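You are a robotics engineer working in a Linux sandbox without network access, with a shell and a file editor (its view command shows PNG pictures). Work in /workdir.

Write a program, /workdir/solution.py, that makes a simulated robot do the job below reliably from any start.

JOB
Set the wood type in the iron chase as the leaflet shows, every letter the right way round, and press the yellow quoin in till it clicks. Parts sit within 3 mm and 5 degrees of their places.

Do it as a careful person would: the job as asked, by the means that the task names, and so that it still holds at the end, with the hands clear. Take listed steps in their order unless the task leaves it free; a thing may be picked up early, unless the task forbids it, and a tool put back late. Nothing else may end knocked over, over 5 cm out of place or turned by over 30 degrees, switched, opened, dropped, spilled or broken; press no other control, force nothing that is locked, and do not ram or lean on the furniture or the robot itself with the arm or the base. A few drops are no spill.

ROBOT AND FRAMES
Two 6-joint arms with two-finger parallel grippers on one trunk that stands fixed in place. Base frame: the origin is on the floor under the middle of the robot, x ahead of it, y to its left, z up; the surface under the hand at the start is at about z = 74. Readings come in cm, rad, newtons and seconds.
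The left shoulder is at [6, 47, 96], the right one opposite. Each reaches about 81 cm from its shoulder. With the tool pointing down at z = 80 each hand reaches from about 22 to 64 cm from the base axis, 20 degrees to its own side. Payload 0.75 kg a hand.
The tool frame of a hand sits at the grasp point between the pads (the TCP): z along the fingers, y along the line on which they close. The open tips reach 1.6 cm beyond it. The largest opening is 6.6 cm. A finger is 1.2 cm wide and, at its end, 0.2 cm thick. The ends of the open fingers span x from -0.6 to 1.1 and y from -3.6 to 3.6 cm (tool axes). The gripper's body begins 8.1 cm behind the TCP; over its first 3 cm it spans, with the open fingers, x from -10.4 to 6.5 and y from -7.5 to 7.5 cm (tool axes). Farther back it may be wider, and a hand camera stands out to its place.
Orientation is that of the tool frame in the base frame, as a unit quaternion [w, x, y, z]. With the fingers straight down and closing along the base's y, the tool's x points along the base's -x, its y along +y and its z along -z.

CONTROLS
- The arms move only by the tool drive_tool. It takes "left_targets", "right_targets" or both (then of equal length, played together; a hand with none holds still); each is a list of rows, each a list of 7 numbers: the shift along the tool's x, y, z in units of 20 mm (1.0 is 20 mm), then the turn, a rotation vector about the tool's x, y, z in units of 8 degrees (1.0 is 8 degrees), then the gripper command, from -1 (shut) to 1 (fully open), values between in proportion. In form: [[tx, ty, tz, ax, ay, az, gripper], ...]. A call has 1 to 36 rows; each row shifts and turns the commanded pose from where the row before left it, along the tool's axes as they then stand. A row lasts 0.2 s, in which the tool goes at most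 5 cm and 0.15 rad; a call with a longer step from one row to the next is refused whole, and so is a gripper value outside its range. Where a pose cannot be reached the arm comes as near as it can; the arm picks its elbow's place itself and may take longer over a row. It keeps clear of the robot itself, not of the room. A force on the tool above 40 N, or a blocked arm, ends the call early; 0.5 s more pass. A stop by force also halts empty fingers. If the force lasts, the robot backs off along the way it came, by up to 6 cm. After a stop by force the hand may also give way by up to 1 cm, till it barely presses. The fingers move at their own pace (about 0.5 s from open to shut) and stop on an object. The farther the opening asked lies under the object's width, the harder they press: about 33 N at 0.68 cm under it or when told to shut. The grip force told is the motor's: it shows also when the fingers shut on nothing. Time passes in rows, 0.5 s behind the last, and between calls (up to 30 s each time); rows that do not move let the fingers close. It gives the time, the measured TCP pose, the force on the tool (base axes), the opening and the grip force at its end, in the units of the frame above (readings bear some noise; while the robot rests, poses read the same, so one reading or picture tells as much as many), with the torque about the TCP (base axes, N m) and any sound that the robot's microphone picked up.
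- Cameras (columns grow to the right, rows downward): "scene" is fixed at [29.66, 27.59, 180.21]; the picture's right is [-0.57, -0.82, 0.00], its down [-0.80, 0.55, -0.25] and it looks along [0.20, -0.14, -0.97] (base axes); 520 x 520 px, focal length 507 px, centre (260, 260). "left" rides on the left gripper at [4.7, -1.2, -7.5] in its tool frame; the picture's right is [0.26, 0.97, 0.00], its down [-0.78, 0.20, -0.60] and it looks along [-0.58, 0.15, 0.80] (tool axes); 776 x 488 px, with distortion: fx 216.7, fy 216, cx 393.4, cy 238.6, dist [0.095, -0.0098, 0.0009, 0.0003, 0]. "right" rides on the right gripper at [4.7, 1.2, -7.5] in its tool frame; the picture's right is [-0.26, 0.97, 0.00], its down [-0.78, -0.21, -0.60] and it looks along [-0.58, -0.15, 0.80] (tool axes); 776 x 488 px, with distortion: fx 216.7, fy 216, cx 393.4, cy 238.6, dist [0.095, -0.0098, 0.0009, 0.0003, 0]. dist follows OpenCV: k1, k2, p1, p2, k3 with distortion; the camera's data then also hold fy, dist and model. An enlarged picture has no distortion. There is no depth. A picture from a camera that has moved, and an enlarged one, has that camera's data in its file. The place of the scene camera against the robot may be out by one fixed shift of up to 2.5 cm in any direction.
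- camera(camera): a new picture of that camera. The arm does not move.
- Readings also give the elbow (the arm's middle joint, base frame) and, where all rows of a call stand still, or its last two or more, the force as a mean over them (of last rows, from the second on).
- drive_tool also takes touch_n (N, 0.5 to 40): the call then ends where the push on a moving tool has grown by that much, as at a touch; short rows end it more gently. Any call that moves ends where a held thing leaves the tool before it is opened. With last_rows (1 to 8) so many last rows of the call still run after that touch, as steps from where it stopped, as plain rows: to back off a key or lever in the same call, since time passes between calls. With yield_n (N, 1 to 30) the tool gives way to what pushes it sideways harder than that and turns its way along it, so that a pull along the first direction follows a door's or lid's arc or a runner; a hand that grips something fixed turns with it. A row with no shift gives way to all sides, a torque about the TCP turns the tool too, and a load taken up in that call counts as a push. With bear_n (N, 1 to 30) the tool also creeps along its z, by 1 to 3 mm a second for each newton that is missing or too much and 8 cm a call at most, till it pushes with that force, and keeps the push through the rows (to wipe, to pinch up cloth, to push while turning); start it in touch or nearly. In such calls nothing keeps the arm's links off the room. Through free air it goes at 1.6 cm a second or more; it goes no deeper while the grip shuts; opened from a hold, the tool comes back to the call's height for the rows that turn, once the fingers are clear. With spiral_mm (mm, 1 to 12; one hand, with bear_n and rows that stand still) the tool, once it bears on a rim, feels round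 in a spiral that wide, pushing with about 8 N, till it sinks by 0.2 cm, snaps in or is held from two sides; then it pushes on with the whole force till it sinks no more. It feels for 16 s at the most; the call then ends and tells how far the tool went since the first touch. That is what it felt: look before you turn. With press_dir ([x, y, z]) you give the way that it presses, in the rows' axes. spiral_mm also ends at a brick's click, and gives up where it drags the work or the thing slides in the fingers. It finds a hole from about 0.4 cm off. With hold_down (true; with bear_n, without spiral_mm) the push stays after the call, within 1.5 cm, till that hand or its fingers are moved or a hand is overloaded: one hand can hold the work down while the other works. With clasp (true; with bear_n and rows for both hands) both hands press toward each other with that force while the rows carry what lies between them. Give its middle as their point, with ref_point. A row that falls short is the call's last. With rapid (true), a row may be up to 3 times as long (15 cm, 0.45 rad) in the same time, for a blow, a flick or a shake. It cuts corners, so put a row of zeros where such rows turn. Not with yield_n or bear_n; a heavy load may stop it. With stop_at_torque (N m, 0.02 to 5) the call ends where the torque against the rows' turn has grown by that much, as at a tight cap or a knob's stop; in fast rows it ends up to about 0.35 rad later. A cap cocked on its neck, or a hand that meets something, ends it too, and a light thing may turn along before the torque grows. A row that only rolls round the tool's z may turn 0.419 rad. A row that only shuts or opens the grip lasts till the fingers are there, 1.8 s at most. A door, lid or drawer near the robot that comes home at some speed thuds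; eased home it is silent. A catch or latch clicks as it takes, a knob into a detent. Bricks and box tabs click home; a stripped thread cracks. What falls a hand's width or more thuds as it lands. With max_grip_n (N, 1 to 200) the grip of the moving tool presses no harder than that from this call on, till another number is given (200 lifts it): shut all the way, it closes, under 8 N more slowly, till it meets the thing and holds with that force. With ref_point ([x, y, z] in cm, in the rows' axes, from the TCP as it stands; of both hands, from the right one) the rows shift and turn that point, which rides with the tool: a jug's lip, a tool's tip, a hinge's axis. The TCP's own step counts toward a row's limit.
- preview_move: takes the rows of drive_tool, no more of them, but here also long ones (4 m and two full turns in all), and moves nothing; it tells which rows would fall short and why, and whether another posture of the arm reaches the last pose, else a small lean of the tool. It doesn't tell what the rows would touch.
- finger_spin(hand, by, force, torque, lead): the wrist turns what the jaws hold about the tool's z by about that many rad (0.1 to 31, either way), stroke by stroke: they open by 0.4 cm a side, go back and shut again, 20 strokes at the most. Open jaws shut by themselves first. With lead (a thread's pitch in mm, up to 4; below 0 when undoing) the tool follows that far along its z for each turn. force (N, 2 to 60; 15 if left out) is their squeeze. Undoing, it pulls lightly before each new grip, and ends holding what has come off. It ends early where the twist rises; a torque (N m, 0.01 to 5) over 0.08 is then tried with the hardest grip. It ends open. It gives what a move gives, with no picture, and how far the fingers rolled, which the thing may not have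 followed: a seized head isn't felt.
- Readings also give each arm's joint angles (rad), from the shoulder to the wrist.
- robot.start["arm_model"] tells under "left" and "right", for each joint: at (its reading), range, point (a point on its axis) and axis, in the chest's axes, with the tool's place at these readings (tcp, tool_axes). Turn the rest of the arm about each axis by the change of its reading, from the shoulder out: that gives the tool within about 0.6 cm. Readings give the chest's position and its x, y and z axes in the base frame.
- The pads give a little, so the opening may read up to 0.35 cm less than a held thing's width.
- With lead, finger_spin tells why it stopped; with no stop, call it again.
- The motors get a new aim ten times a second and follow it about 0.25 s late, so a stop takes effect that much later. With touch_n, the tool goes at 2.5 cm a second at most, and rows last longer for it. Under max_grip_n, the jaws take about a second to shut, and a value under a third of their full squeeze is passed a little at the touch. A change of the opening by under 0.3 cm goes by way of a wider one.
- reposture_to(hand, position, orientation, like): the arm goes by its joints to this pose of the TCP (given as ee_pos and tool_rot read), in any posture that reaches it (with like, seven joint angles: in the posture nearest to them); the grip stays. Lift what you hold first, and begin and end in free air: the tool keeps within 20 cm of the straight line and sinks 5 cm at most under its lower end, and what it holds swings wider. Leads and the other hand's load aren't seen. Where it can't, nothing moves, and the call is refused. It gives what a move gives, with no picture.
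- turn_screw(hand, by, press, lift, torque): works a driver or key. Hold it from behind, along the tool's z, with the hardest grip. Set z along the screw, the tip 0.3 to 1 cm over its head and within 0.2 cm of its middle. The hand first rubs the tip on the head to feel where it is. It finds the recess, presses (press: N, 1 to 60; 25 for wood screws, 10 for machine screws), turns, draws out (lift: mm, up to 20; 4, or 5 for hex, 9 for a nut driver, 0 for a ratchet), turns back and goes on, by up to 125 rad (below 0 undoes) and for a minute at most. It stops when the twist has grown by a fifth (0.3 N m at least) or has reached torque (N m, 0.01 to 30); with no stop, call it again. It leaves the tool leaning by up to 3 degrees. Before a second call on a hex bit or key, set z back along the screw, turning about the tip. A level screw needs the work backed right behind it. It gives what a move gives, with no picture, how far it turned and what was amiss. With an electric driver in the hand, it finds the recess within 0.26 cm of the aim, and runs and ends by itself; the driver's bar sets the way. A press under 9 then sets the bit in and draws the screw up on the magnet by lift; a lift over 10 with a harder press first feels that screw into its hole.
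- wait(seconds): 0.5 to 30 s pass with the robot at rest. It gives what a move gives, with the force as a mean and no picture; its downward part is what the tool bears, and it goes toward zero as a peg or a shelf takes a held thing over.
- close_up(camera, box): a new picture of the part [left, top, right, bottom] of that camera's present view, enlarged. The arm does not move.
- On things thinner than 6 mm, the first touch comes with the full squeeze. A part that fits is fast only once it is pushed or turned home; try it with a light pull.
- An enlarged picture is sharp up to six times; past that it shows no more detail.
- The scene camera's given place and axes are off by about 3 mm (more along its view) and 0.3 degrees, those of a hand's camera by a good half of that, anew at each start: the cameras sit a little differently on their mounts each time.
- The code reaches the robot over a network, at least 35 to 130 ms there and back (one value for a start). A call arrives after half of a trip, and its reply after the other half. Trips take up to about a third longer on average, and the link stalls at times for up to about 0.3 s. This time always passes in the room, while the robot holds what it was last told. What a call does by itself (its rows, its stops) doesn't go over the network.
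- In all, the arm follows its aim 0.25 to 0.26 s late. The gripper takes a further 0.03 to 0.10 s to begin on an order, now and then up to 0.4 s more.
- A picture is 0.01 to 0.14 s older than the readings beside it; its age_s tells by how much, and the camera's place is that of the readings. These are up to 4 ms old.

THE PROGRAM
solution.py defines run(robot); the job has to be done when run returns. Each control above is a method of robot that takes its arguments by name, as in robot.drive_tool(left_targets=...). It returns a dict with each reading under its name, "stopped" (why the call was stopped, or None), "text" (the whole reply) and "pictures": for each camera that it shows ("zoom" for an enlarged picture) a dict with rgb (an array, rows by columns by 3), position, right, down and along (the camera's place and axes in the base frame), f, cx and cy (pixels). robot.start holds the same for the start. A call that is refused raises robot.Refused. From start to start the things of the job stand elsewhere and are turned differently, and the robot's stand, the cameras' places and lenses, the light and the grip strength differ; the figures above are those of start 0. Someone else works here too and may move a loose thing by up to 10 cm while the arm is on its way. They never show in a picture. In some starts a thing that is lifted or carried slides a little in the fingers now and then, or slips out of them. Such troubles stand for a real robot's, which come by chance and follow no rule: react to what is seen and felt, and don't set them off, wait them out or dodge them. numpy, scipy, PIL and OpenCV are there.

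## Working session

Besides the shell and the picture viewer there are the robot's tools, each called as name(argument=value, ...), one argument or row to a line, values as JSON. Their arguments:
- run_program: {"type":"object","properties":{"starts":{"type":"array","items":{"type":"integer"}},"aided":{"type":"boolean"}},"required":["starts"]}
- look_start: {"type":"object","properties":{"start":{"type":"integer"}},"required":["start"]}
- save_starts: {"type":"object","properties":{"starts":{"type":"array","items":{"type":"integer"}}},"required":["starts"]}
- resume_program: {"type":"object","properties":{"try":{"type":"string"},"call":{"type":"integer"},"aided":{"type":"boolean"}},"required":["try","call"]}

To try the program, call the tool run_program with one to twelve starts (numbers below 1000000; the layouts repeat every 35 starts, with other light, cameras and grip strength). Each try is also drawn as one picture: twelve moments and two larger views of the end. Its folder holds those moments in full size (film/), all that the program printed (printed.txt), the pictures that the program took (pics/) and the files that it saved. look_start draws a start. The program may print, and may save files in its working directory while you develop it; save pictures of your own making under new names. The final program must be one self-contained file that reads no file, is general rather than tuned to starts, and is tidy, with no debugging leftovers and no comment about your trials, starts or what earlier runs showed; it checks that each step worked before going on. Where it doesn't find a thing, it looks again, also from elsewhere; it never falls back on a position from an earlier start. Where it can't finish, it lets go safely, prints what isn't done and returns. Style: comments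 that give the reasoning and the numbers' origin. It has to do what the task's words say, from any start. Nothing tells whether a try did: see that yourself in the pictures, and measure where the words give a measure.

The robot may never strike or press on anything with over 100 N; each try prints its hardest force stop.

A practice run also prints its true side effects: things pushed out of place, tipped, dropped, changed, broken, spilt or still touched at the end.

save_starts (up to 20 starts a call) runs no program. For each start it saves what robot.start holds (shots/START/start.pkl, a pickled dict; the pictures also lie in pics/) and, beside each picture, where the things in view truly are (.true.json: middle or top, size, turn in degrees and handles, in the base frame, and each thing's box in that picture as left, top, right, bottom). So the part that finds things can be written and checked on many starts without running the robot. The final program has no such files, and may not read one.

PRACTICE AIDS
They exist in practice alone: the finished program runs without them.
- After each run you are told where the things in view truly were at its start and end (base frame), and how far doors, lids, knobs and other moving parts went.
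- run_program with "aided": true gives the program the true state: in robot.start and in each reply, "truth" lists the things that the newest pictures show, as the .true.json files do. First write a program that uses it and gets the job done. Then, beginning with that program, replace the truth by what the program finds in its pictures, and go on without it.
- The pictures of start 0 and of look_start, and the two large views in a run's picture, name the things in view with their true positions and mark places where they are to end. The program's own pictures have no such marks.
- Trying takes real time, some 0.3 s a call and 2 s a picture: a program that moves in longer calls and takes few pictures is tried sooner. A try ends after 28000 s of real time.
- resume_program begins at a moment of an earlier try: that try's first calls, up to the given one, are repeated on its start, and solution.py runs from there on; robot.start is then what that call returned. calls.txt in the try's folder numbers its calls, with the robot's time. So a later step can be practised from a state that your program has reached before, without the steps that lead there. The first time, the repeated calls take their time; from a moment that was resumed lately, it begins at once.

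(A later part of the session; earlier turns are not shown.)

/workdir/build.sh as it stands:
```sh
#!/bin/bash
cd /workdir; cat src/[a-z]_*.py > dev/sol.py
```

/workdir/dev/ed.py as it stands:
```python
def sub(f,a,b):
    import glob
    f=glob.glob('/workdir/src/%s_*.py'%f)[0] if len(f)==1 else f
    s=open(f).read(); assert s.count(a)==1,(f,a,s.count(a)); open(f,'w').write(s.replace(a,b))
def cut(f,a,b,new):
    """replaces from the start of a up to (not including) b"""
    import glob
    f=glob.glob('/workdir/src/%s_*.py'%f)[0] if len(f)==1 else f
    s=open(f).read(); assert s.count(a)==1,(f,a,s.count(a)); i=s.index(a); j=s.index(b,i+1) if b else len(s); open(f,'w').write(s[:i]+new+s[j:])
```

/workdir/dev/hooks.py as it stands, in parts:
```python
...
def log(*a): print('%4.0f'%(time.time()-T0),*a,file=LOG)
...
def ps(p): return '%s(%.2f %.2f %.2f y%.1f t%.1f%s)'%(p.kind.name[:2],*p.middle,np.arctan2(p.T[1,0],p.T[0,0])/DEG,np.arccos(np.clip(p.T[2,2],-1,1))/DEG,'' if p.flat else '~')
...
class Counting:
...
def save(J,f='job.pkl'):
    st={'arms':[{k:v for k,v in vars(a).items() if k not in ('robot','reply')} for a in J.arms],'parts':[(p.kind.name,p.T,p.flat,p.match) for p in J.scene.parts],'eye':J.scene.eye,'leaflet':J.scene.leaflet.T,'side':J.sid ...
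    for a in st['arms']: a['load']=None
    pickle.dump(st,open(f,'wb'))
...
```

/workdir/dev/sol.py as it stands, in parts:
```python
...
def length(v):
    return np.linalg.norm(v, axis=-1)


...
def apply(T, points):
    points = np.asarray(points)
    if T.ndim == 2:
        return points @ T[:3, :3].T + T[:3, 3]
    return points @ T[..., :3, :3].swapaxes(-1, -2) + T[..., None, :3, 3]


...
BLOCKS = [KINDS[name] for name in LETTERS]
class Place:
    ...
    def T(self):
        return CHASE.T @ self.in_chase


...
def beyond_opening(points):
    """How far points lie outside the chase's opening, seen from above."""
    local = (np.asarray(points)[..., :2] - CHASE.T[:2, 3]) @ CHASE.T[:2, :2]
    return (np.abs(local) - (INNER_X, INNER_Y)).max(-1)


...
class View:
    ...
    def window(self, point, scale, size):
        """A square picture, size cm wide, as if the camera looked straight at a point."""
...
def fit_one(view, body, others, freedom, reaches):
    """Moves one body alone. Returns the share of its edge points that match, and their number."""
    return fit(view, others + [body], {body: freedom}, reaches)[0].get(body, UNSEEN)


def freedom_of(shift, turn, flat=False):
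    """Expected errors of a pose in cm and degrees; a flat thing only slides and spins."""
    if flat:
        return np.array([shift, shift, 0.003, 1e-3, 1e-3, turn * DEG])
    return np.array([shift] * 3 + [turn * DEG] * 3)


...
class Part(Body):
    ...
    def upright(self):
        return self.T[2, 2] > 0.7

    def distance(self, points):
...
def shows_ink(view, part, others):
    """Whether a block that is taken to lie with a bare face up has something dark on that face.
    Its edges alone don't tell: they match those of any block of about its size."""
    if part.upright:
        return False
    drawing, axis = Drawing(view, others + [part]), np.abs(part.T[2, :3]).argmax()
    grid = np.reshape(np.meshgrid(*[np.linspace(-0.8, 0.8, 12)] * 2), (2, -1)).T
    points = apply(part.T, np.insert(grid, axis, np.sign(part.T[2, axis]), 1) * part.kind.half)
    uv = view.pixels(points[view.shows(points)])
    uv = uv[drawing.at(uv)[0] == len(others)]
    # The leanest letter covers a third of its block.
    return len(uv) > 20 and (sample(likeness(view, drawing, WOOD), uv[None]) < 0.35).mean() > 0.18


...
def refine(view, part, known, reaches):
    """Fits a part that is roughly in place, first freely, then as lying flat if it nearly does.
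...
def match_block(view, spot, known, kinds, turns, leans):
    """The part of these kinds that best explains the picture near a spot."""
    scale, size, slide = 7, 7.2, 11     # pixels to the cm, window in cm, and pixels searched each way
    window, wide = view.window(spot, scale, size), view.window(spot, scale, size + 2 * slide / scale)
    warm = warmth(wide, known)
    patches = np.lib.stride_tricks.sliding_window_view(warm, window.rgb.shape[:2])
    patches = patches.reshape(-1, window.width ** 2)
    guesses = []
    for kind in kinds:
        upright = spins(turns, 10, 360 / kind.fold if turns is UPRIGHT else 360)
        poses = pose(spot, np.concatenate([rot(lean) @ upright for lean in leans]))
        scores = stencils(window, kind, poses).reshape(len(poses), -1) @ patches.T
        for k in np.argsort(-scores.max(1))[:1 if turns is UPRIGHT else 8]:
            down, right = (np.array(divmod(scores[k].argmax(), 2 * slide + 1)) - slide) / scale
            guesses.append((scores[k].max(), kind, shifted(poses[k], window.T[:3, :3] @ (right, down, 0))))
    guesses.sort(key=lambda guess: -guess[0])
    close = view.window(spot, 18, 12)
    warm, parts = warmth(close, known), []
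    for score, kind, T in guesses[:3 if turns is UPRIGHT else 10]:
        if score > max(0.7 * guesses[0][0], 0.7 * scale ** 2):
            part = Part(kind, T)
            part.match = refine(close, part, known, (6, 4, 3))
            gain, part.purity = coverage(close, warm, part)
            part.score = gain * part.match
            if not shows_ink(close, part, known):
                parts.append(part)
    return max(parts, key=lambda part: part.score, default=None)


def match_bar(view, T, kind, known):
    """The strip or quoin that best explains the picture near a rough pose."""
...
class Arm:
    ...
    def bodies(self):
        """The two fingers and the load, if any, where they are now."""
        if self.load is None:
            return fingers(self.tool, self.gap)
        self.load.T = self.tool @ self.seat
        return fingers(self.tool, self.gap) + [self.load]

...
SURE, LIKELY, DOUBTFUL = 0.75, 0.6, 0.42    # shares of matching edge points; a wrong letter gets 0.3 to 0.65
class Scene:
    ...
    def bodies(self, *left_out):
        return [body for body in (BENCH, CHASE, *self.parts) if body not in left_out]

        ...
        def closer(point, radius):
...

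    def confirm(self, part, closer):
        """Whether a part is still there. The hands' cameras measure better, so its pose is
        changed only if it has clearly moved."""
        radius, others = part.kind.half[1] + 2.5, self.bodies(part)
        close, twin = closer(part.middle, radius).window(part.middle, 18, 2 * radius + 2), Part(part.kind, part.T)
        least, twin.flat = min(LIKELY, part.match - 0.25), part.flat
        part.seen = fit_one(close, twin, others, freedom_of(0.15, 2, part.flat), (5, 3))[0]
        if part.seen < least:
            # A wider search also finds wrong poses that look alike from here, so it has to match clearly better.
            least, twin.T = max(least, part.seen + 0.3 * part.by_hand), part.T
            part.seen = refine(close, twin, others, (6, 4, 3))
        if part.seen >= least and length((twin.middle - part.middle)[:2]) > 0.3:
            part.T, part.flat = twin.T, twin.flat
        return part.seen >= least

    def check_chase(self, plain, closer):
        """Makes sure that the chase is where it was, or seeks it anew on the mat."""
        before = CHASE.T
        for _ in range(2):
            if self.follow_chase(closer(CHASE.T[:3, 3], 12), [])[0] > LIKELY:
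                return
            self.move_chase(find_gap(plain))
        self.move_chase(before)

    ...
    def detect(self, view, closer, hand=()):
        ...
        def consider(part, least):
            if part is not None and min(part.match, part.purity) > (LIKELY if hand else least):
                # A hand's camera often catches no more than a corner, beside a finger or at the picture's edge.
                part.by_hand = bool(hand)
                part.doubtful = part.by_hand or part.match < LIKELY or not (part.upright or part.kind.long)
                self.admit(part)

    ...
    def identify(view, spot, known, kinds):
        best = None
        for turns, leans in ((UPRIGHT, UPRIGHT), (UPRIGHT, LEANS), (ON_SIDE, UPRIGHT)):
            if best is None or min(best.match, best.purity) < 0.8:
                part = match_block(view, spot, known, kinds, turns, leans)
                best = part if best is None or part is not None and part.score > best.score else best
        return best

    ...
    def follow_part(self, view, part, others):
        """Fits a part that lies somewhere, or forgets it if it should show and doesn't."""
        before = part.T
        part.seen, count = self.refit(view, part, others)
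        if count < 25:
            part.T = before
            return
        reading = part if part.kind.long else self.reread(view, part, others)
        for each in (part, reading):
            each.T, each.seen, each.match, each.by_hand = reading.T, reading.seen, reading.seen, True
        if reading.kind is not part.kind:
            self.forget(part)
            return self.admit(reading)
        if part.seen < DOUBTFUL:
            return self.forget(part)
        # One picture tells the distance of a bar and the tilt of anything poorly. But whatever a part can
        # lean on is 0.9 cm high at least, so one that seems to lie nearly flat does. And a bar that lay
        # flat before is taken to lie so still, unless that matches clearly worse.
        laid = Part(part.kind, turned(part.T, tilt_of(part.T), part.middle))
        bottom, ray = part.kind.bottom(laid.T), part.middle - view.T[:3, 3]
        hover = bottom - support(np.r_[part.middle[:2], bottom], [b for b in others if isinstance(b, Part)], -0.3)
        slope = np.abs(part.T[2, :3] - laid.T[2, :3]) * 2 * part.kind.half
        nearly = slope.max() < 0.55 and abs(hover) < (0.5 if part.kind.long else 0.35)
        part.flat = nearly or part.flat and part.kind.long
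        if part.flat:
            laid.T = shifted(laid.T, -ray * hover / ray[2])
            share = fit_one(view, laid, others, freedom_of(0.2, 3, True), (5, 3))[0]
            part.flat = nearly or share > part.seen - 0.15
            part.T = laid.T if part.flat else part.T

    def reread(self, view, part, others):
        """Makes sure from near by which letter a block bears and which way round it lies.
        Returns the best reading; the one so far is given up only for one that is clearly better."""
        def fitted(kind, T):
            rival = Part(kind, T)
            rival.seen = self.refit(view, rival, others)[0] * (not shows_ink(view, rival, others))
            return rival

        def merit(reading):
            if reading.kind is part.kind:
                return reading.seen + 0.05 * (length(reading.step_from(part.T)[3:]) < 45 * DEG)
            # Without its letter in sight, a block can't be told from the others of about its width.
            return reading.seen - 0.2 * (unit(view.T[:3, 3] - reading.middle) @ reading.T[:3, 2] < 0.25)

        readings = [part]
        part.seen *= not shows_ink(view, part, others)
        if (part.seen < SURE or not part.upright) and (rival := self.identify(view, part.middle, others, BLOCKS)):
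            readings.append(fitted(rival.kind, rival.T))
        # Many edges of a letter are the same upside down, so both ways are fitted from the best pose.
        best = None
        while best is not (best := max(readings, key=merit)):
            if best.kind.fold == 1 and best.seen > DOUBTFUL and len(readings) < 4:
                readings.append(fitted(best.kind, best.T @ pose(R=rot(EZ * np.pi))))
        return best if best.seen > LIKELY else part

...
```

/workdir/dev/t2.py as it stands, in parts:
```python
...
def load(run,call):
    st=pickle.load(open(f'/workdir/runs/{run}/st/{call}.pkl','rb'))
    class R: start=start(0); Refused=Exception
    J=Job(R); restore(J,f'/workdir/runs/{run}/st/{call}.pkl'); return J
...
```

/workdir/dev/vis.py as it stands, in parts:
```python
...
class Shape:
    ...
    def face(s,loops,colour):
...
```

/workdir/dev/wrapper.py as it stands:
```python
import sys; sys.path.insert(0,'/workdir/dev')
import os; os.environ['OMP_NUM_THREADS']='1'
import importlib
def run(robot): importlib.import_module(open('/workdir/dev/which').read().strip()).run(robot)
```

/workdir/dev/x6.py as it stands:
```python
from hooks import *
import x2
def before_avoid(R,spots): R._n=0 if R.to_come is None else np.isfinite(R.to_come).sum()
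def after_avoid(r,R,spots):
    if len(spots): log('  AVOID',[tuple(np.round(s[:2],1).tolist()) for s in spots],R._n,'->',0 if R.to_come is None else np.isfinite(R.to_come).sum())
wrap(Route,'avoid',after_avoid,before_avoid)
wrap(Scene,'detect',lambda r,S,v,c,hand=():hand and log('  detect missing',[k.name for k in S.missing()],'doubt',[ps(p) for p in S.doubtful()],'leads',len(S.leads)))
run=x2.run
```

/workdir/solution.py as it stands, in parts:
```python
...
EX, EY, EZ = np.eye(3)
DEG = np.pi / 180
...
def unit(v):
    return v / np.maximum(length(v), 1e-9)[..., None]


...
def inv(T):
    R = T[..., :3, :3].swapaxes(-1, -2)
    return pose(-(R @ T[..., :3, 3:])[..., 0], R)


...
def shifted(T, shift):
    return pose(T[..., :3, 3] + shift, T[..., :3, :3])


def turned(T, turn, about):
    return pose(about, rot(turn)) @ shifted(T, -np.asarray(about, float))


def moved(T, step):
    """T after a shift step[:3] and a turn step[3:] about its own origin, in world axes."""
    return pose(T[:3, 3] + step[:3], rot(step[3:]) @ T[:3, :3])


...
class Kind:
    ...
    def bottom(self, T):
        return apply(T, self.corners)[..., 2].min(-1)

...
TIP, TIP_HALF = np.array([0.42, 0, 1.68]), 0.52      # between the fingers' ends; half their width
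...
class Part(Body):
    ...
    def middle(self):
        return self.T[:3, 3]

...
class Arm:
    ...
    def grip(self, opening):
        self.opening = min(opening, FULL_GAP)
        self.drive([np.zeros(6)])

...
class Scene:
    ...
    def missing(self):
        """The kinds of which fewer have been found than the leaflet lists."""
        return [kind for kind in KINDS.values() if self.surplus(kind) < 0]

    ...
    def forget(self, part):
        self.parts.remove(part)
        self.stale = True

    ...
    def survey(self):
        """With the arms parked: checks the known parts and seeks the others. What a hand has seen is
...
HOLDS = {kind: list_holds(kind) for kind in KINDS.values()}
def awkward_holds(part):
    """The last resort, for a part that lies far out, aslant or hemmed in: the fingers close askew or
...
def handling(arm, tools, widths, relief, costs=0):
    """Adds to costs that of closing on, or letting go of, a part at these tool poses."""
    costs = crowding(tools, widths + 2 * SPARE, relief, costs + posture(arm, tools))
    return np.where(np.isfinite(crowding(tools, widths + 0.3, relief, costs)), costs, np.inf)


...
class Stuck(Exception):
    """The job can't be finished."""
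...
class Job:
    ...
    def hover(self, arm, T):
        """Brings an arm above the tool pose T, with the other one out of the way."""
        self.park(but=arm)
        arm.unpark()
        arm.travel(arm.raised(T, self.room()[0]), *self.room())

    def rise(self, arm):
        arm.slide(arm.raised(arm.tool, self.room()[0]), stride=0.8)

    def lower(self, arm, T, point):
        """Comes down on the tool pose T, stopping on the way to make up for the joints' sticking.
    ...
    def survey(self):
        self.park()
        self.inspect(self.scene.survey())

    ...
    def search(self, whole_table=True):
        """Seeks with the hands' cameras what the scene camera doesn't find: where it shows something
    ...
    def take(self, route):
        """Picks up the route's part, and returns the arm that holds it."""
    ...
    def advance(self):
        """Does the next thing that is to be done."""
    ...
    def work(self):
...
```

```bash
cd /workdir; L=runs/039_start134/log.txt; grep -n "qu(\|quoin" $L | head -12 | cut -c1-100; grep -n "detect\|inspect\|qu(" $L | head -30 | cut -c1-220 | grep -v poses; cd runs/039_start134; python3 - <<'E'
from PIL import Image
ims=[Image.open('ov/%03d.jpg'%k) for k in (13,14,15,96,97,100)]; w,h=ims[0].size
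o=Image.new('RGB',(2*w,3*h))
for k,i in enumerate(ims): o.paste(i,(w*(k%2),h*(k//2)))
o.save('/tmp/b.png')
E
```

```text
3:  35   poses st(-14.25 -19.53 0.57 y4.8 t0.0) st(-14.32 24.37 0.57 y176.8 t0.0) qu(-13.13 0.58 0.5
442: 689 > fetch ('quoin', True) #423
444: 689 > take qu(-13.16 0.54 0.55 y-178.1 t180.0) #423
446: 694 look 96 r ok 0.92/176 0.80/137 ch [ 0.02  0.04 -0.01] corr 0.01 0.00 qu(-13.13 0.45 0.69 y-
452: 701 look 97 r ok 0.96/130 0.80/164 ch [0.03 0.04 0.01] corr 0.01 0.00 qu(-13.23 0.28 5.39 y-178
453: 701 > put quoin #431
455: 701 !! Setback there is nowhere to put quoin #431
459: 705 look 98 r ok 0.96/130 0.78/164 ch [0.03 0.04 0.02] corr 0.01 0.00 qu(-13.22 0.22 5.38 y-178
462: 709 look 99 r ok 0.95/155 0.80/138 ch [0.08 0.04 0.02] corr 0.00 0.00 qu(-13.49 0.34 1.31 y179.
464: 715   poses st(3.45 0.11 0.88 y-179.8 t0.1) st(-1.67 0.15 0.88 y-179.9 t0.1) qu(-13.49 0.34 1.3
466: 715 > fetch ('quoin', True) #444
468: 716 > take qu(-13.49 0.34 1.31 y179.9 t175.2~) #444
4:  35 > inspect [] #16
70: 165 > inspect ['R'] #89
444: 689 > take qu(-13.16 0.54 0.55 y-178.1 t180.0) #423
446: 694 look 96 r ok 0.92/176 0.80/137 ch [ 0.02  0.04 -0.01] corr 0.01 0.00 qu(-13.13 0.45 0.69 y-178.6 t178.8~) 0.86
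452: 701 look 97 r ok 0.96/130 0.80/164 ch [0.03 0.04 0.01] corr 0.01 0.00 qu(-13.23 0.28 5.39 y-178.8 t178.9~) 0.71
459: 705 look 98 r ok 0.96/130 0.78/164 ch [0.03 0.04 0.02] corr 0.01 0.00 qu(-13.22 0.22 5.38 y-178.1 t178.5~) 0.73
462: 709 look 99 r ok 0.95/155 0.80/138 ch [0.08 0.04 0.02] corr 0.00 0.00 qu(-13.49 0.34 1.31 y179.9 t175.2~) 0.82
465: 715 > inspect [] #444
468: 716 > take qu(-13.49 0.34 1.31 y179.9 t175.2~) #444
470: 721 look 100 l ok 0.88/241 0.94/107 ch [0.05 0.09 0.09] corr 0.00 0.01 qu(-13.29 0.32 0.89 y-179.0 t179.0~) 1.00
476: 727 look 101 l ok 0.92/192 0.97/151 ch [0.05 0.09 0.11] corr 0.01 0.01 qu(-13.13 0.48 5.20 y-178.5 t177.2~) 0.72
483: 730 look 102 l ok 0.92/192 0.97/152 ch [0.05 0.08 0.1 ] corr 0.00 0.00 qu(-13.02 0.28 5.69 y-178.2 t176.3~) 0.73
486: 736 look 103 l ok 0.92/203 0.88/118 ch [ 0.08 -0.01  0.1 ] corr 0.00 0.01 qu(-13.02 0.28 1.65 y-179.1 t180.0) 0.85
489: 744 > inspect [] #470
492: 744 > take qu(-13.40 0.52 1.65 y-179.0 t180.0) #470
494: 749 look 104 l ok 0.89/234 0.88/110 ch [0.05 0.09 0.09] corr 0.00 0.01 qu(-13.15 0.32 1.08 y-178.3 t175.3~) 0.95
499: 755 look 105 l ok 0.92/183 0.91/150 ch [0.05 0.09 0.11] corr 0.01 0.01 qu(-13.12 0.44 4.44 y-178.8 t179.3~) 0.81
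506: 759 look 106 l ok 0.92/212 0.94/164 ch [0.06 0.08 0.11] corr 0.00 0.00 qu(-13.14 0.20 5.39 y-179.3 t178.2~) 0.77
509: 764 look 107 l ok 0.89/214 0.87/121 ch [0.07 0.09 0.12] corr 0.00 0.00 qu(-12.92 0.13 1.09 y-178.3 t175.5~) 0.99
512: 774 > inspect ['strip'] #492
516: 780 > take qu(-12.92 0.13 1.09 y-178.3 t175.5~) #495
518: 784 look 109 r ok 0.93/177 0.82/164 ch [0.07 0.11 0.05] corr 0.00 0.01 qu(-13.10 0.06 0.98 y-178.7 t176.4~) 0.83
523: 790 look 110 r ok 0.90/135 0.80/163 ch [0.05 0.11 0.08] corr 0.00 0.00 qu(-13.21 -0.05 5.51 y-178.8 t177.6~) 0.70
530: 793 look 111 r ok 0.96/136 0.80/164 ch [0.05 0.11 0.09] corr 0.00 0.01 qu(-13.21 -0.06 5.59 y-178.5 t178.6~) 0.70
533: 797 look 112 r ok 0.94/156 0.83/152 ch [ 0.04  0.02 -0.01] corr 0.00 0.00 qu(-13.34 0.07 1.53 y-179.0 t175.8~) 0.76
```

View /tmp/b.png

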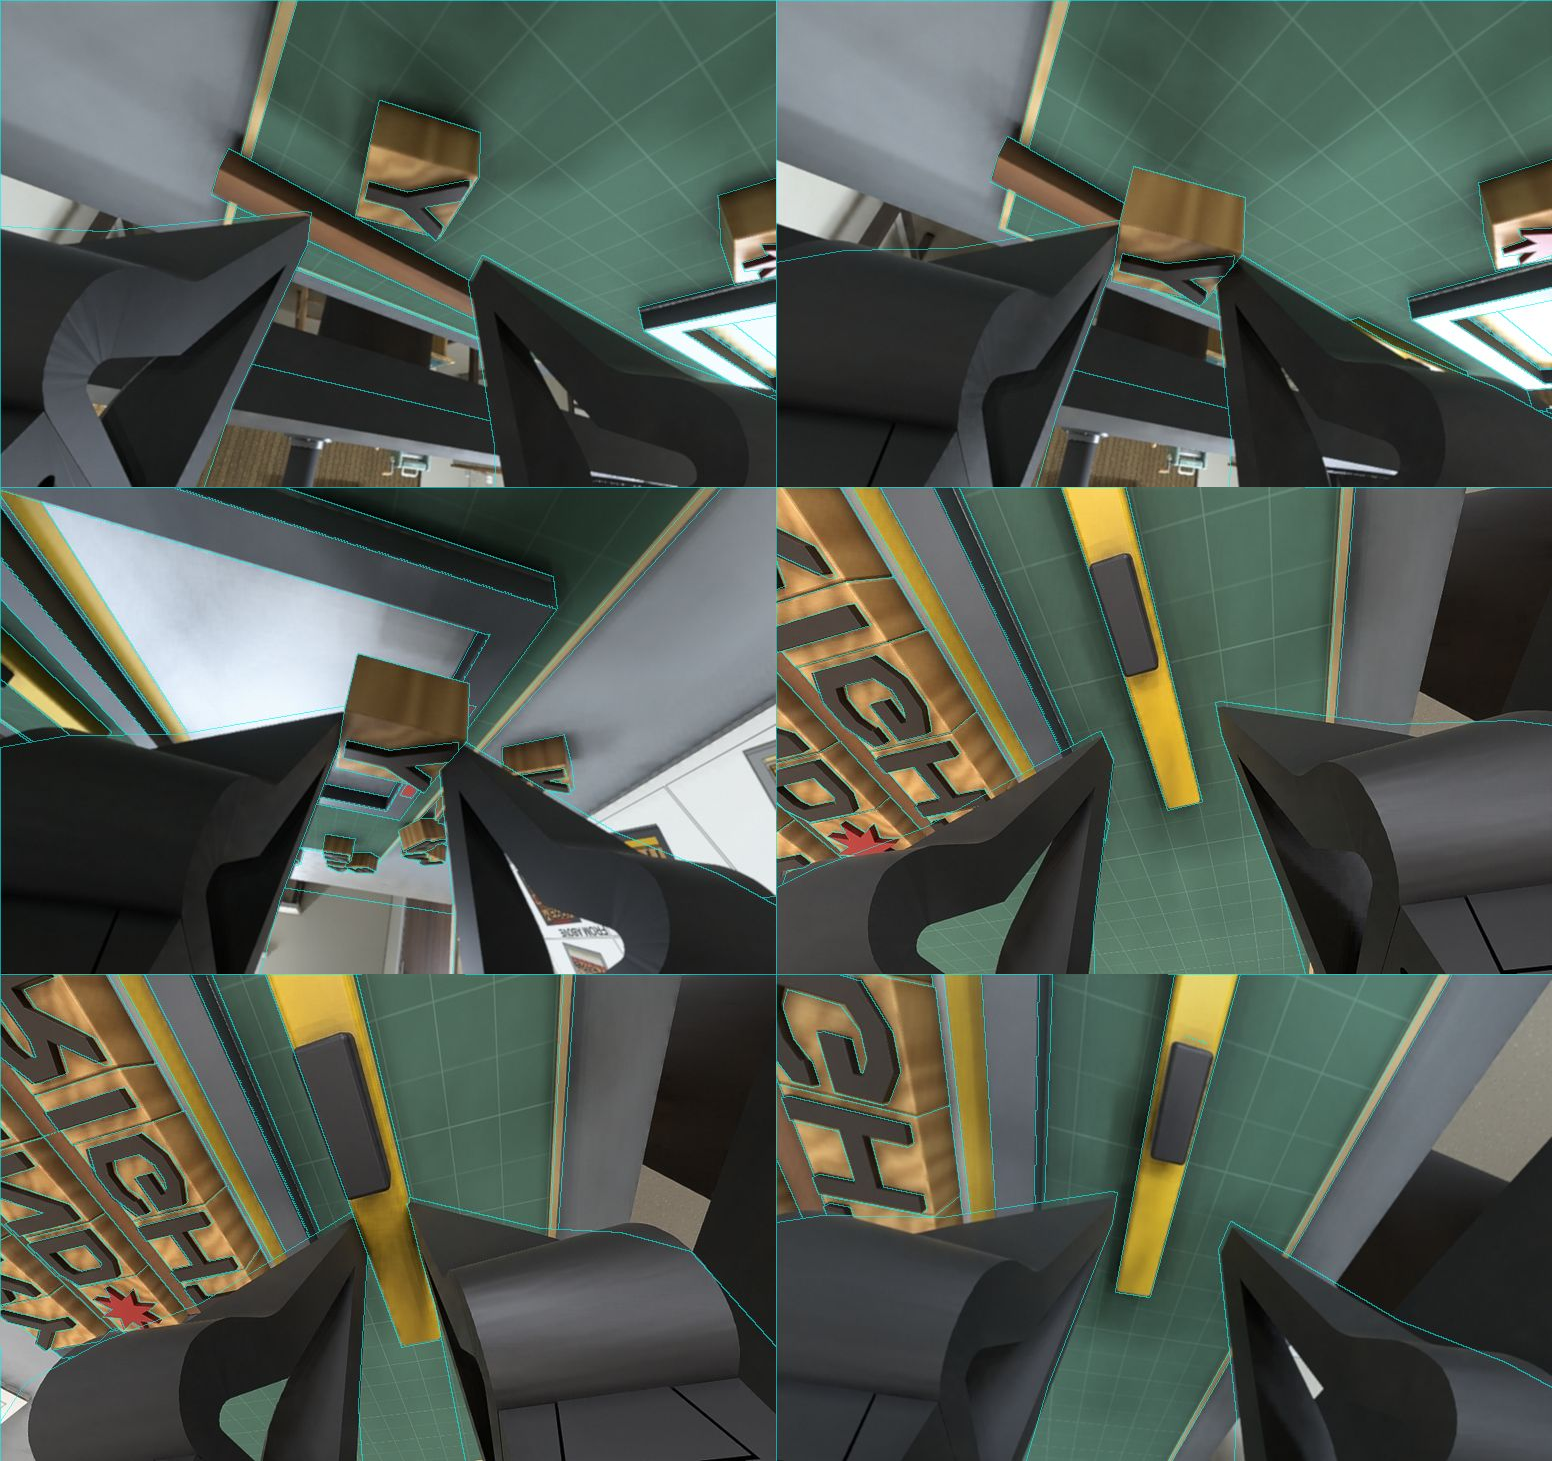

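```bash
cd /workdir/dev; grep -n "upright" sol.py | grep -v "^.*#"; python3 - <<'E'
from ed import *
sub('d','''        return self.T[2, 2] > 0.7
''','''        return any(self.T[2, :3] @ like[:, 2] > 0.7 for like in self.kind.likes)
''')
sub('d','''    """Whether a block that is taken to lie with a bare face up has something dark on that face.
    Its edges alone don't tell: they match those of any block of about its size."""
''','''    """Whether a part that is taken to lie with a bare face up has a letter or a knob on that face.
    Its edges alone don't tell: they match those of any part of about its size."""
''')
sub('d','''    points = apply(part.T, np.insert(grid, axis, np.sign(part.T[2, axis]), 1) * part.kind.half)
''','''    middle = np.minimum(part.kind.half, 2.2)        # all of the widest block, and of a bar as much as that
    points = apply(part.T, np.insert(grid, axis, np.sign(part.T[2, axis]), 1) * middle)
''')
sub('d','''        part.score = gain * part.match
        parts.append(part)
''','''        # Where the picture leaves it open, a bar is more likely to lie as it was laid out.
        part.score = gain * part.match * (1 if part.upright else 0.85 * (not shows_ink(close, part, known)))
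        parts.append(part)
''')
cut('g','''    def confirm(self, part, closer):''','''    def check_chase''','''    def confirm(self, part, closer):
        """Whether a part is still there. The hands' cameras measure better, so its pose is changed only if it
        has clearly moved, and what a hand has seen isn't sought widely: that finds wrong poses that look alike."""
        radius, others = part.kind.half[1] + 2.5, self.bodies(part)
        close, twin = closer(part.middle, radius).window(part.middle, 18, 2 * radius + 2), Part(part.kind, part.T)
        least, twin.flat = min(LIKELY, part.match - 0.25), part.flat
        part.seen = fit_one(close, twin, others, freedom_of(0.15, 2, part.flat), (5, 3))[0]
        if part.seen < least and not part.by_hand:
            twin.T = part.T
            part.seen = refine(close, twin, others, (6, 4, 3))
        if part.seen >= least and length((twin.middle - part.middle)[:2]) > 0.3:
            if part.by_hand:
                return False
            part.T, part.flat = twin.T, twin.flat
        return part.seen >= least

''')
sub('g','''part.match < LIKELY or not (part.upright or part.kind.long)''','''part.match < LIKELY or not part.upright''')
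sub('g','''        reading = part if part.kind.long else self.reread(view, part, others)
''','''        # Little shows of a bar that is packed in, and it is known how that lies.
        packed = part.kind.long and part.upright and beyond_opening(part.middle) < 0
        reading = part if packed else self.reread(view, part, others)
''')
sub('g','''        """Makes sure from near by which letter a block bears and which way round it lies.
''','''        """Makes sure from near by which letter a block bears, and which way round a block or a bar lies.
''')
sub('g','''        if (part.seen < SURE or not part.upright) and (rival := self.identify(view, part.middle, others, BLOCKS)):
            readings.append(fitted(rival.kind, rival.T))
''','''        if part.seen < SURE or not part.upright:
            rival = (match_bar(view, part.T, part.kind, others) if part.kind.long
                     else self.identify(view, part.middle, others, BLOCKS))
            readings += [fitted(rival.kind, rival.T)] if rival else []
''')
E
cd ..; ./build.sh; sed -n '/^def list_holds/,/^def posture/p' dev/sol.py
```

```text
697:    def upright(self):
739:    if part.upright:
852:        upright = spins(turns, 10, 360 / kind.fold if turns is UPRIGHT else 360)
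853:        poses = pose(spot, np.concatenate([rot(lean) @ upright for lean in leans]))
1349:                                      key=lambda p: p.match + 0.2 * p.by_hand + 0.5 * p.upright))
1463:                part.doubtful = part.by_hand or part.match < LIKELY or not (part.upright or part.kind.long)
1622:        if (part.seen < SURE or not part.upright) and (rival := self.identify(view, part.middle, others, BLOCKS)):
1754:    usable = (height < half[2] - 0.15) & ((shift != 0) | (part.kind.name != "quoin") | part.upright)
1894:        faces = rot(UPRIGHT + (ON_SIDE[:4] if not (self.part.upright or self.part.kind.long) else []))
def list_holds(kind):
    """The holds that are square to a part: those in its middle, and those followed by the others."""
    central, aside = [], []
    middle, half = kind.boxes[-1 if kind.name == "quoin" else 0]
    # The lowest that a fingertip may come, above the part's bottom. On a block it has to pass over the
    # chase's wall or a strip. The quoin fills its gap, so it can only be held by the knob.
    lowest = {"strip": 0.35, "quoin": QUOIN[2] + 0.3}.get(kind.name, WALL_Z - BED_Z) - kind.half[2]
    for axis, sign in itertools.product(np.nonzero(half < 2.5)[0], (1, -1)):
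        closing, across, width = sign * np.eye(3)[axis], np.eye(3)[1 - axis % 2], 2 * half[axis]
        room = half @ across - 0.75
        for lean in (-50, -44, -37, -30, -20, -10, 0, 10, 20, 30, 37, 44, 50) if axis < 2 else ():
            point = (lowest + TIP_HALF * abs(np.sin(lean * DEG))) * EZ
            central.append((hold_at(closing, lean, point), width, 0))
            shifts = (-room, room) if room < 5 else (-5, -2.5, 2.5, 5) if abs(lean) < 40 else ()
            aside += [(hold_at(closing, lean, point + shift * across), width, 0.9 * abs(shift) / max(room, 0.5))
                      for shift in shifts]
        if not kind.long:
            # Held at half its height, a block can be turned over from one face to the next.
            central += [(hold_at(closing, lean, middle, EX if axis == 2 else -EZ), width, 1 + 2 * (axis == 2))
                        for lean in range(-180, 180, 15)]
    return Holds(*zip(*central)), Holds(*zip(*central, *aside))


HOLDS = {kind: list_holds(kind) for kind in KINDS.values()}


def awkward_holds(part):
    """The last resort, for a part that lies far out, aslant or hemmed in: the fingers close askew or
    tipped, with one of them nearly touching, or less deep. They either square the part up or pinch its edges."""
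    R, half = part.T[:3, :3], part.kind.half
    normals = [sign * R[:, axis] for axis in range(3) for sign in (1, -1)
               if half[axis] < 2.5 and abs(R[2, axis]) < 0.75]
    askews, shifts = ((0, 8), (0, 3, 5.5)) if part.kind.long else ((0, 12, 24, 36), (0, 0.5 * half[:2].min()))
    options = (np.union1d(values, np.negative(values))
               for values in (askews, (0, 9), range(0, 56, 5), shifts, (0, 0.25)))
    which, askew, tipped, lean, shift, side, up = (
        grid.ravel() for grid in np.meshgrid(range(len(normals)), *options, (0, 0.45)))
    x, y, z = np.array(normals)[which].T
    heading, slope = np.arctan2(y, x) + askew * DEG, np.arcsin(z) + tipped * DEG
    closing = np.c_[np.cos(heading) * np.cos(slope), np.sin(heading) * np.cos(slope), np.sin(slope)]
    along = unit(np.cross(EZ, closing))
    if part.kind.long:
        along = R[:, 1] * np.sign(along @ R[:, 1])[:, None]
    widths = 2 * np.abs(closing @ R) @ np.where(half < 2.5, half, TIP_HALF) - 0.8 * np.abs(side)
    height = up - 0.15 + TIP_HALF * np.abs(np.sin(lean * DEG)) + (widths / 2 + SPARE) * np.abs(np.sin(tipped * DEG)) / 2
    points = part.middle + shift[:, None] * along + side[:, None] * closing + height[:, None] * EZ
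    costs = np.abs(askew) / 10 + np.abs(tipped) / 9 + np.abs(shift) / max(shifts) + 3 * np.abs(side) + 3 * up
    # The tips have to stay under the top edge, and away from the knob of a quoin that isn't upright.
    usable = (height < half[2] - 0.15) & ((shift != 0) | (part.kind.name != "quoin") | part.upright)
    return Holds(inv(part.T) @ hold_at(closing, lean, points)[usable], widths[usable], costs[usable])


def posture(arm, tools):
```

```bash
cd /workdir/dev; python3 - <<'E'
from ed import *
cut('g','''    def confirm(self, part, closer):''','''    def check_chase''','''    def confirm(self, part, closer):
        """Whether a part is still there. What only this camera has seen is followed if it has moved. What a
        hand has measured is left for a hand to check, since wrong poses may look alike from here."""
        radius, others = part.kind.half[1] + 2.5, self.bodies(part)
        close, twin = closer(part.middle, radius).window(part.middle, 18, 2 * radius + 2), Part(part.kind, part.T)
        least, twin.flat = min(LIKELY, part.match - 0.25), part.flat
        part.seen = fit_one(close, twin, others, freedom_of(0.15, 2, part.flat), (5, 3))[0]
        if part.seen < least and not part.by_hand:
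            twin.T = part.T
            part.seen = refine(close, twin, others, (6, 4, 3))
        stays = length((twin.middle - part.middle)[:2]) < 0.3
        if part.seen >= least and not (stays or part.by_hand):
            part.T, part.flat = twin.T, twin.flat
        return part.seen >= least and (stays or not part.by_hand)

''')
E
cd ..; ./build.sh; cat > dev/x7.py <<'E'
from hooks import *
import x6
def roll(job,part,knob):
    """turns a bar about its length as far as the hand can and lets it go"""
    relief=job.relief(part); best=(np.inf,)
    H=HOLDS[part.kind][0] if knob else awkward_holds(part) if not part.upright else HOLDS[part.kind][0]
    for arm in job.arms:
        c0=handling(arm,part.T@H.T,H.widths,relief)+H.costs
        ok=np.argsort(c0)[:60]; ok=ok[np.isfinite(c0[ok])]
        for ang in ((90,-90) if knob else (50,-50,46,-46)):
            T=turned(part.T,unit(part.T[:3,1]*(1,1,0))*ang*DEG,part.middle)
            if not part.upright and T[2,2]>0: continue
            T=shifted(T,EZ*(0.25+0.9*(not knob)-part.kind.bottom(T)))
            c=c0[ok]+handling(arm,T@H.T[ok],H.widths[ok],relief)+(abs(ang)==46)*3
            if len(c) and c.min()<best[0]: best=(c.min(),arm,H.T[ok[c.argmin()]],H.widths[ok[c.argmin()]],T)
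    log('ROLL',best[0])
    if not np.isfinite(best[0]): return
    _,arm,hold,width,T=best
    class Rt:
        def grasp(s): return 0,arm,hold,width
    r=Rt(); r.part=part; job.take(r)
    job.hover(arm,T@inv(arm.seat)); job.lower(arm,T@inv(arm.seat),TIP); arm.load=None; arm.grip(6); job.rise(arm)
    job.scene.forget(part); job.survey()
    if job.scene.missing(): job.search()
def run(robot):
    s=int(os.getcwd().split('start')[-1]); mode=json.load(open('/workdir/dev/cfg.json'))['mode'][str(s)]
    job=Job(Counting(robot))
    while not all(a.calibrated for a in job.arms) or job.scene.missing() or job.scene.stale: job.advance()
    name='strip' if mode=='strip' else 'quoin'
    def the(): return sorted((p for p in job.scene.parts if p.kind.name==name),key=lambda p:length(p.middle-spot))[0]
    spot=np.zeros(3); part=the(); spot=part.middle.copy()
    roll(job,part,name=='quoin'); log('NOW',ps(the()))
    if mode=='over': roll(job,the(),False); log('NOW',ps(the()))
    job.order=[pl for pl in job.order if pl.kind.name==name][:1]
    def stop(*a): raise Stuck('docked')
    job.lock=job.push_home=stop; sol.ROUNDS=8
    try: job.work()
    except Stuck as e: print(mode,e,ps(min((p for p in job.scene.parts if p.kind.name==name),key=lambda p:length(p.middle))))
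E
echo '{"n":90,"drop":[],"drops":0,"mode":{"0":"side","1":"side","134":"side","2":"over","3":"over","5":"over","6":"strip","7":"strip"}}' > dev/cfg.json; echo x7 > dev/which; cp dev/wrapper.py solution.py
```

```text
(no output)
```

run_program(
  starts=[0,134,2,3,6,7],
)

```text
start 0: the program ran to its end; ended at 157 s after 72 calls; force stops 0; side effects: none; picture: runs/040_start0/film.png
truly, at the start (base frame, cm): letter m block middle [51.3, -5.3, 76.1], turned -65.0 degrees; letter e block middle [69.0, -11.8, 75.2], turned 88.0 degrees; letter r block middle [61.6, 27.0, 76.1], turned -8.0 degrees; letter r block middle [41.3, -14.6, 76.1], turned 131.0 degrees; letter y block middle [66.3, 43.0, 75.2], turned 89.0 degrees; spacing strip middle [48.4, 39.1, 75.5], turned 160.0 degrees; star ornament middle [48.1, -15.0, 76.1], turned -151.0 degrees; letter a block middle [47.6, -28.7, 75.2], turned 155.0 degrees; letter n block middle [66.7, -17.0, 75.6], turned 71.0 degrees; letter d block middle [41.6, 48.3, 75.2], turned 156.0 degrees; star ornament middle [66.7, 19.6, 75.2], turned 88.0 degrees; spacing strip middle [36.5, -11.0, 75.5], turned -90.0 degrees; letter b block middle [41.6, -5.4, 76.1], turned 49.0 degrees; letter r block middle [55.7, -30.8, 75.2], turned 57.0 degrees; letter i block middle [37.7, 30.0, 76.1], turned -169.0 degrees; letter g block middle [32.6, 49.9, 75.2], turned 139.0 degrees
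truly, at the end (base frame, cm): letter m block middle [51.3, -5.3, 76.1], turned -65.0 degrees; letter e block middle [69.0, -11.8, 75.2], turned 88.0 degrees; letter r block middle [61.6, 27.0, 76.1], turned -8.0 degrees; letter r block middle [41.3, -14.6, 76.1], turned 131.0 degrees; letter y block middle [66.3, 43.0, 75.2], turned 89.0 degrees; spacing strip middle [48.4, 39.1, 75.5], turned 160.0 degrees; star ornament middle [48.1, -15.0, 76.1], turned -151.0 degrees; letter a block middle [47.6, -28.7, 75.2], turned 155.0 degrees; letter n block middle [66.7, -17.0, 75.6], turned 71.0 degrees; letter d block middle [41.6, 48.3, 75.2], turned 156.0 degrees; star ornament middle [66.7, 19.6, 75.2], turned 88.0 degrees; spacing strip middle [36.5, -11.0, 75.5], turned -90.0 degrees; letter b block middle [41.6, -5.4, 76.1], turned 49.0 degrees; letter r block middle [55.7, -30.8, 75.2], turned 57.0 degrees; letter i block middle [37.7, 30.0, 76.1], turned -169.0 degrees; letter g block middle [32.6, 49.9, 75.2], turned 139.0 degrees
side docked qu(-6.55 -0.14 0.85 y0.1 t0.0)

start 134: the program ran to its end; ended at 221 s after 110 calls; force stops 0; side effects: none; picture: runs/040_start134/film.png
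truly, at the start (base frame, cm): letter m block middle [57.9, -31.2, 75.2], turned 144.0 degrees; letter e block middle [51.6, -39.2, 76.1], turned -50.0 degrees; letter r block middle [58.2, -9.7, 75.2], turned 134.0 degrees; letter r block middle [55.5, -23.8, 75.8], turned 155.0 degrees; letter y block middle [34.2, 17.0, 76.1], turned -161.0 degrees; spacing strip middle [28.7, 14.8, 75.5], turned 87.0 degrees; star ornament middle [35.1, -25.4, 76.1], turned -154.0 degrees; letter a block middle [48.9, -45.8, 75.2], turned -167.0 degrees; letter n block middle [47.9, -33.9, 76.1], turned -86.0 degrees; letter d block middle [53.6, 8.8, 76.1], turned 163.0 degrees; star ornament middle [40.9, 5.5, 76.1], turned -15.0 degrees; spacing strip middle [28.8, -29.0, 75.5], turned -85.0 degrees; letter b block middle [47.6, 5.7, 76.1], turned -88.0 degrees; letter r block middle [41.1, -46.1, 75.2], turned -84.0 degrees; letter i block middle [40.3, 21.1, 76.1], turned 177.0 degrees; letter g block middle [49.2, 30.9, 75.2], turned 76.0 degrees
truly, at the end (base frame, cm): letter m block middle [57.9, -31.2, 75.2], turned 144.0 degrees; letter e block middle [51.6, -39.2, 76.1], turned -50.0 degrees; letter r block middle [58.2, -9.7, 75.2], turned 134.0 degrees; letter r block middle [55.5, -23.8, 75.8], turned 155.0 degrees; letter y block middle [34.2, 17.0, 76.1], turned -161.0 degrees; spacing strip middle [28.7, 14.8, 75.5], turned 87.0 degrees; star ornament middle [35.1, -25.4, 76.1], turned -154.0 degrees; letter a block middle [48.9, -45.8, 75.2], turned -167.0 degrees; letter n block middle [47.9, -33.9, 76.1], turned -86.0 degrees; letter d block middle [53.6, 8.8, 76.1], turned 163.0 degrees; star ornament middle [40.9, 5.5, 76.1], turned -15.0 degrees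; spacing strip middle [28.8, -29.0, 75.5], turned -85.0 degrees; letter b block middle [47.6, 5.7, 76.1], turned -88.0 degrees; letter r block middle [41.1, -46.1, 75.2], turned -84.0 degrees; letter i block middle [40.3, 21.1, 76.1], turned 177.0 degrees; letter g block middle [49.2, 30.9, 75.2], turned 76.0 degrees
side docked qu(-6.62 -0.06 0.85 y179.1 t0.0)

start 2: the program ran to its end; ended at 223 s after 137 calls; force stops 0; side effects: none; picture: runs/040_start2/film.png
truly, at the start (base frame, cm): letter m block middle [46.1, -18.5, 76.1], turned -1.0 degrees; letter e block middle [37.2, -25.2, 76.1], turned 125.0 degrees; letter r block middle [44.4, 19.5, 76.1], turned 29.0 degrees; letter r block middle [54.8, -15.3, 76.1], turned 88.0 degrees; letter y block middle [55.3, 30.8, 76.1], turned 11.0 degrees; spacing strip middle [31.5, 27.0, 75.5], turned -90.0 degrees; star ornament middle [39.1, -9.9, 76.1], turned 60.0 degrees; letter a block middle [60.9, -5.9, 75.7], turned 81.0 degrees; letter n block middle [50.7, -34.8, 75.2], turned 105.0 degrees; letter d block middle [63.9, 10.4, 75.2], turned -1.0 degrees; star ornament middle [63.1, 31.4, 75.2], turned 69.0 degrees; spacing strip middle [31.5, -16.0, 75.5], turned -90.0 degrees; letter b block middle [30.5, 44.3, 75.2], turned -92.0 degrees; letter r block middle [50.2, -28.6, 75.2], turned 63.0 degrees; letter i block middle [48.6, 44.9, 75.2], turned 138.0 degrees; letter g block middle [62.1, 22.1, 75.2], turned -2.0 degrees
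truly, at the end (base frame, cm): letter m block middle [46.1, -18.5, 76.1], turned -1.0 degrees; letter e block middle [37.2, -25.2, 76.1], turned 125.0 degrees; letter r block middle [44.4, 19.5, 76.1], turned 29.0 degrees; letter r block middle [54.8, -15.3, 76.1], turned 88.0 degrees; letter y block middle [55.3, 30.8, 76.1], turned 11.0 degrees; spacing strip middle [31.5, 27.0, 75.5], turned -90.0 degrees; star ornament middle [35.9, -16.1, 76.1], turned 56.0 degrees; letter a block middle [60.9, -5.9, 75.7], turned 81.0 degrees; letter n block middle [50.7, -34.8, 75.2], turned 105.0 degrees; letter d block middle [63.9, 10.4, 75.2], turned -1.0 degrees; star ornament middle [63.1, 31.4, 75.2], turned 69.0 degrees; spacing strip middle [31.5, -16.0, 75.5], turned -90.0 degrees; letter b block middle [30.5, 44.3, 75.2], turned -92.0 degrees; letter r block middle [50.2, -28.6, 75.2], turned 63.0 degrees; letter i block middle [48.6, 44.9, 75.2], turned 138.0 degrees; letter g block middle [62.1, 22.1, 75.2], turned -2.0 degrees
over docked qu(-6.66 -0.56 1.03 y0.5 t6.4~)

start 3: the program ran to its end; ended at 242 s after 128 calls; force stops 0; side effects: none; picture: runs/040_start3/film.png
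truly, at the start (base frame, cm): letter m block middle [38.0, -20.3, 76.1], turned -113.0 degrees; letter e block middle [38.5, -9.7, 76.1], turned -93.0 degrees; letter r block middle [51.4, 34.4, 76.1], turned 49.0 degrees; letter r block middle [48.0, -17.5, 76.1], turned 76.0 degrees; letter y block middle [33.7, 21.6, 76.1], turned -93.0 degrees; spacing strip middle [37.6, 34.7, 75.5], turned 173.0 degrees; star ornament middle [56.9, -20.9, 76.1], turned 118.0 degrees; letter a block middle [63.6, 14.0, 75.2], turned -131.0 degrees; letter n block middle [61.9, -13.4, 75.2], turned -21.0 degrees; letter d block middle [41.1, 45.8, 75.2], turned -122.0 degrees; star ornament middle [58.4, 32.1, 76.1], turned -87.0 degrees; spacing strip middle [31.5, -16.0, 75.5], turned -90.0 degrees; letter b block middle [40.9, 28.5, 76.1], turned 134.0 degrees; letter r block middle [36.9, -14.0, 76.1], turned -90.0 degrees; letter i block middle [51.1, 26.7, 76.1], turned 96.0 degrees; letter g block middle [58.6, 26.5, 76.1], turned 138.0 degrees
truly, at the end (base frame, cm): letter m block middle [38.0, -20.3, 76.1], turned -113.0 degrees; letter e block middle [38.5, -9.7, 76.1], turned -93.0 degrees; letter r block middle [51.4, 34.4, 76.1], turned 49.0 degrees; letter r block middle [48.0, -17.5, 76.1], turned 76.0 degrees; letter y block middle [33.7, 21.6, 76.1], turned -93.0 degrees; spacing strip middle [37.6, 34.7, 75.5], turned 173.0 degrees; star ornament middle [56.9, -20.9, 76.1], turned 118.0 degrees; letter a block middle [63.6, 14.0, 75.2], turned -131.0 degrees; letter n block middle [61.9, -13.4, 75.2], turned -21.0 degrees; letter d block middle [41.1, 45.8, 75.2], turned -122.0 degrees; star ornament middle [58.4, 32.1, 76.1], turned -87.0 degrees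; spacing strip middle [31.5, -16.0, 75.5], turned -90.0 degrees; letter b block middle [40.9, 28.5, 76.1], turned 134.0 degrees; letter r block middle [36.9, -14.0, 76.1], turned -90.0 degrees; letter i block middle [51.1, 26.7, 76.1], turned 96.0 degrees; letter g block middle [58.6, 26.5, 76.1], turned 138.0 degrees
over docked qu(-6.38 -0.02 0.85 y0.5 t0.0)

start 6: the program ran to its end; ended at 152 s after 69 calls; force stops 0; side effects: none; picture: runs/040_start6/film.png
truly, at the start (base frame, cm): letter m block middle [58.1, -11.3, 75.2], turned -152.0 degrees; letter e block middle [49.9, -24.4, 76.1], turned 81.0 degrees; letter r block middle [52.8, 29.8, 75.2], turned -128.0 degrees; letter r block middle [31.1, -24.6, 76.1], turned 81.0 degrees; letter y block middle [35.5, 9.2, 76.1], turned -94.0 degrees; spacing strip middle [26.5, 12.0, 75.5], turned -90.0 degrees; star ornament middle [49.2, -31.5, 76.1], turned -153.0 degrees; letter a block middle [53.1, -47.1, 75.2], turned 57.0 degrees; letter n block middle [27.8, -47.0, 75.2], turned -109.0 degrees; letter d block middle [58.0, 8.6, 75.2], turned 146.0 degrees; star ornament middle [39.2, 31.4, 75.2], turned 147.0 degrees; spacing strip middle [26.5, -31.0, 75.5], turned -90.0 degrees; letter b block middle [52.2, 19.9, 76.1], turned 98.0 degrees; letter r block middle [38.2, -46.3, 75.2], turned -112.0 degrees; letter i block middle [40.9, -23.7, 76.1], turned 1.0 degrees; letter g block middle [43.1, 20.5, 76.1], turned 87.0 degrees
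truly, at the end (base frame, cm): letter m block middle [58.1, -11.3, 75.2], turned -152.0 degrees; letter e block middle [49.9, -24.4, 76.1], turned 81.0 degrees; letter r block middle [52.8, 29.8, 75.2], turned -128.0 degrees; letter r block middle [31.1, -24.6, 76.1], turned 81.0 degrees; letter y block middle [35.5, 9.2, 76.1], turned -94.0 degrees; spacing strip middle [45.2, -9.5, 75.8], turned -90.0 degrees; star ornament middle [49.2, -31.5, 76.1], turned -153.0 degrees; letter a block middle [53.1, -47.1, 75.2], turned 57.0 degrees; letter n block middle [27.8, -47.0, 75.2], turned -109.0 degrees; letter d block middle [58.0, 8.6, 75.2], turned 146.0 degrees; star ornament middle [39.2, 31.4, 75.2], turned 147.0 degrees; spacing strip middle [26.5, -31.0, 75.5], turned -90.0 degrees; letter b block middle [52.2, 19.9, 76.1], turned 98.0 degrees; letter r block middle [38.2, -46.3, 75.2], turned -112.0 degrees; letter i block middle [40.9, -23.7, 76.1], turned 1.0 degrees; letter g block middle [43.1, 20.5, 76.1], turned 87.0 degrees
strip docked st(2.24 -0.01 0.88 y0.1 t0.0)

start 7: the program ran to its end; ended at 180 s after 85 calls; force stops 0; side effects: none; picture: runs/040_start7/film.png
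truly, at the start (base frame, cm): letter m block middle [38.8, -5.7, 76.1], turned -16.0 degrees; letter e block middle [34.4, -18.5, 75.6], turned -19.0 degrees; letter r block middle [35.2, 44.6, 76.1], turned 67.0 degrees; letter r block middle [31.5, -6.1, 76.1], turned -80.0 degrees; letter y block middle [33.2, 31.1, 76.1], turned 13.0 degrees; spacing strip middle [26.5, 37.0, 75.5], turned -90.0 degrees; star ornament middle [32.1, -10.9, 76.1], turned 4.0 degrees; letter a block middle [34.1, -24.4, 75.2], turned -13.0 degrees; letter n block middle [51.5, -22.0, 75.2], turned -18.0 degrees; letter d block middle [58.5, 8.9, 75.2], turned -55.0 degrees; star ornament middle [58.0, 22.4, 75.2], turned 117.0 degrees; spacing strip middle [26.5, -6.0, 75.5], turned -90.0 degrees; letter b block middle [50.0, 45.3, 76.1], turned 120.0 degrees; letter r block middle [56.3, 1.8, 75.6], turned 74.0 degrees; letter i block middle [34.6, 39.5, 76.1], turned -134.0 degrees; letter g block middle [51.6, 55.8, 75.2], turned 120.0 degrees
truly, at the end (base frame, cm): letter m block middle [38.8, -5.7, 76.1], turned -16.0 degrees; letter e block middle [34.4, -18.5, 75.6], turned -19.0 degrees; letter r block middle [35.2, 44.6, 76.1], turned 67.0 degrees; letter r block middle [31.5, -6.1, 76.1], turned -80.0 degrees; letter y block middle [33.2, 31.1, 76.1], turned 13.0 degrees; spacing strip middle [26.5, 37.0, 75.5], turned -90.0 degrees; star ornament middle [32.1, -10.9, 76.1], turned 4.0 degrees; letter a block middle [34.1, -24.4, 75.2], turned -13.0 degrees; letter n block middle [51.5, -22.0, 75.2], turned -18.0 degrees; letter d block middle [58.5, 8.9, 75.2], turned -55.0 degrees; star ornament middle [58.0, 22.4, 75.2], turned 117.0 degrees; spacing strip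 middle [45.3, 15.5, 75.8], turned 90.0 degrees; letter b block middle [50.0, 45.3, 76.1], turned 120.0 degrees; letter r block middle [56.3, 1.8, 75.6], turned 74.0 degrees; letter i block middle [34.6, 39.5, 76.1], turned -134.0 degrees; letter g block middle [51.6, 55.8, 75.2], turned 120.0 degrees
strip docked st(2.34 -0.06 0.88 y180.0 t0.0)
```

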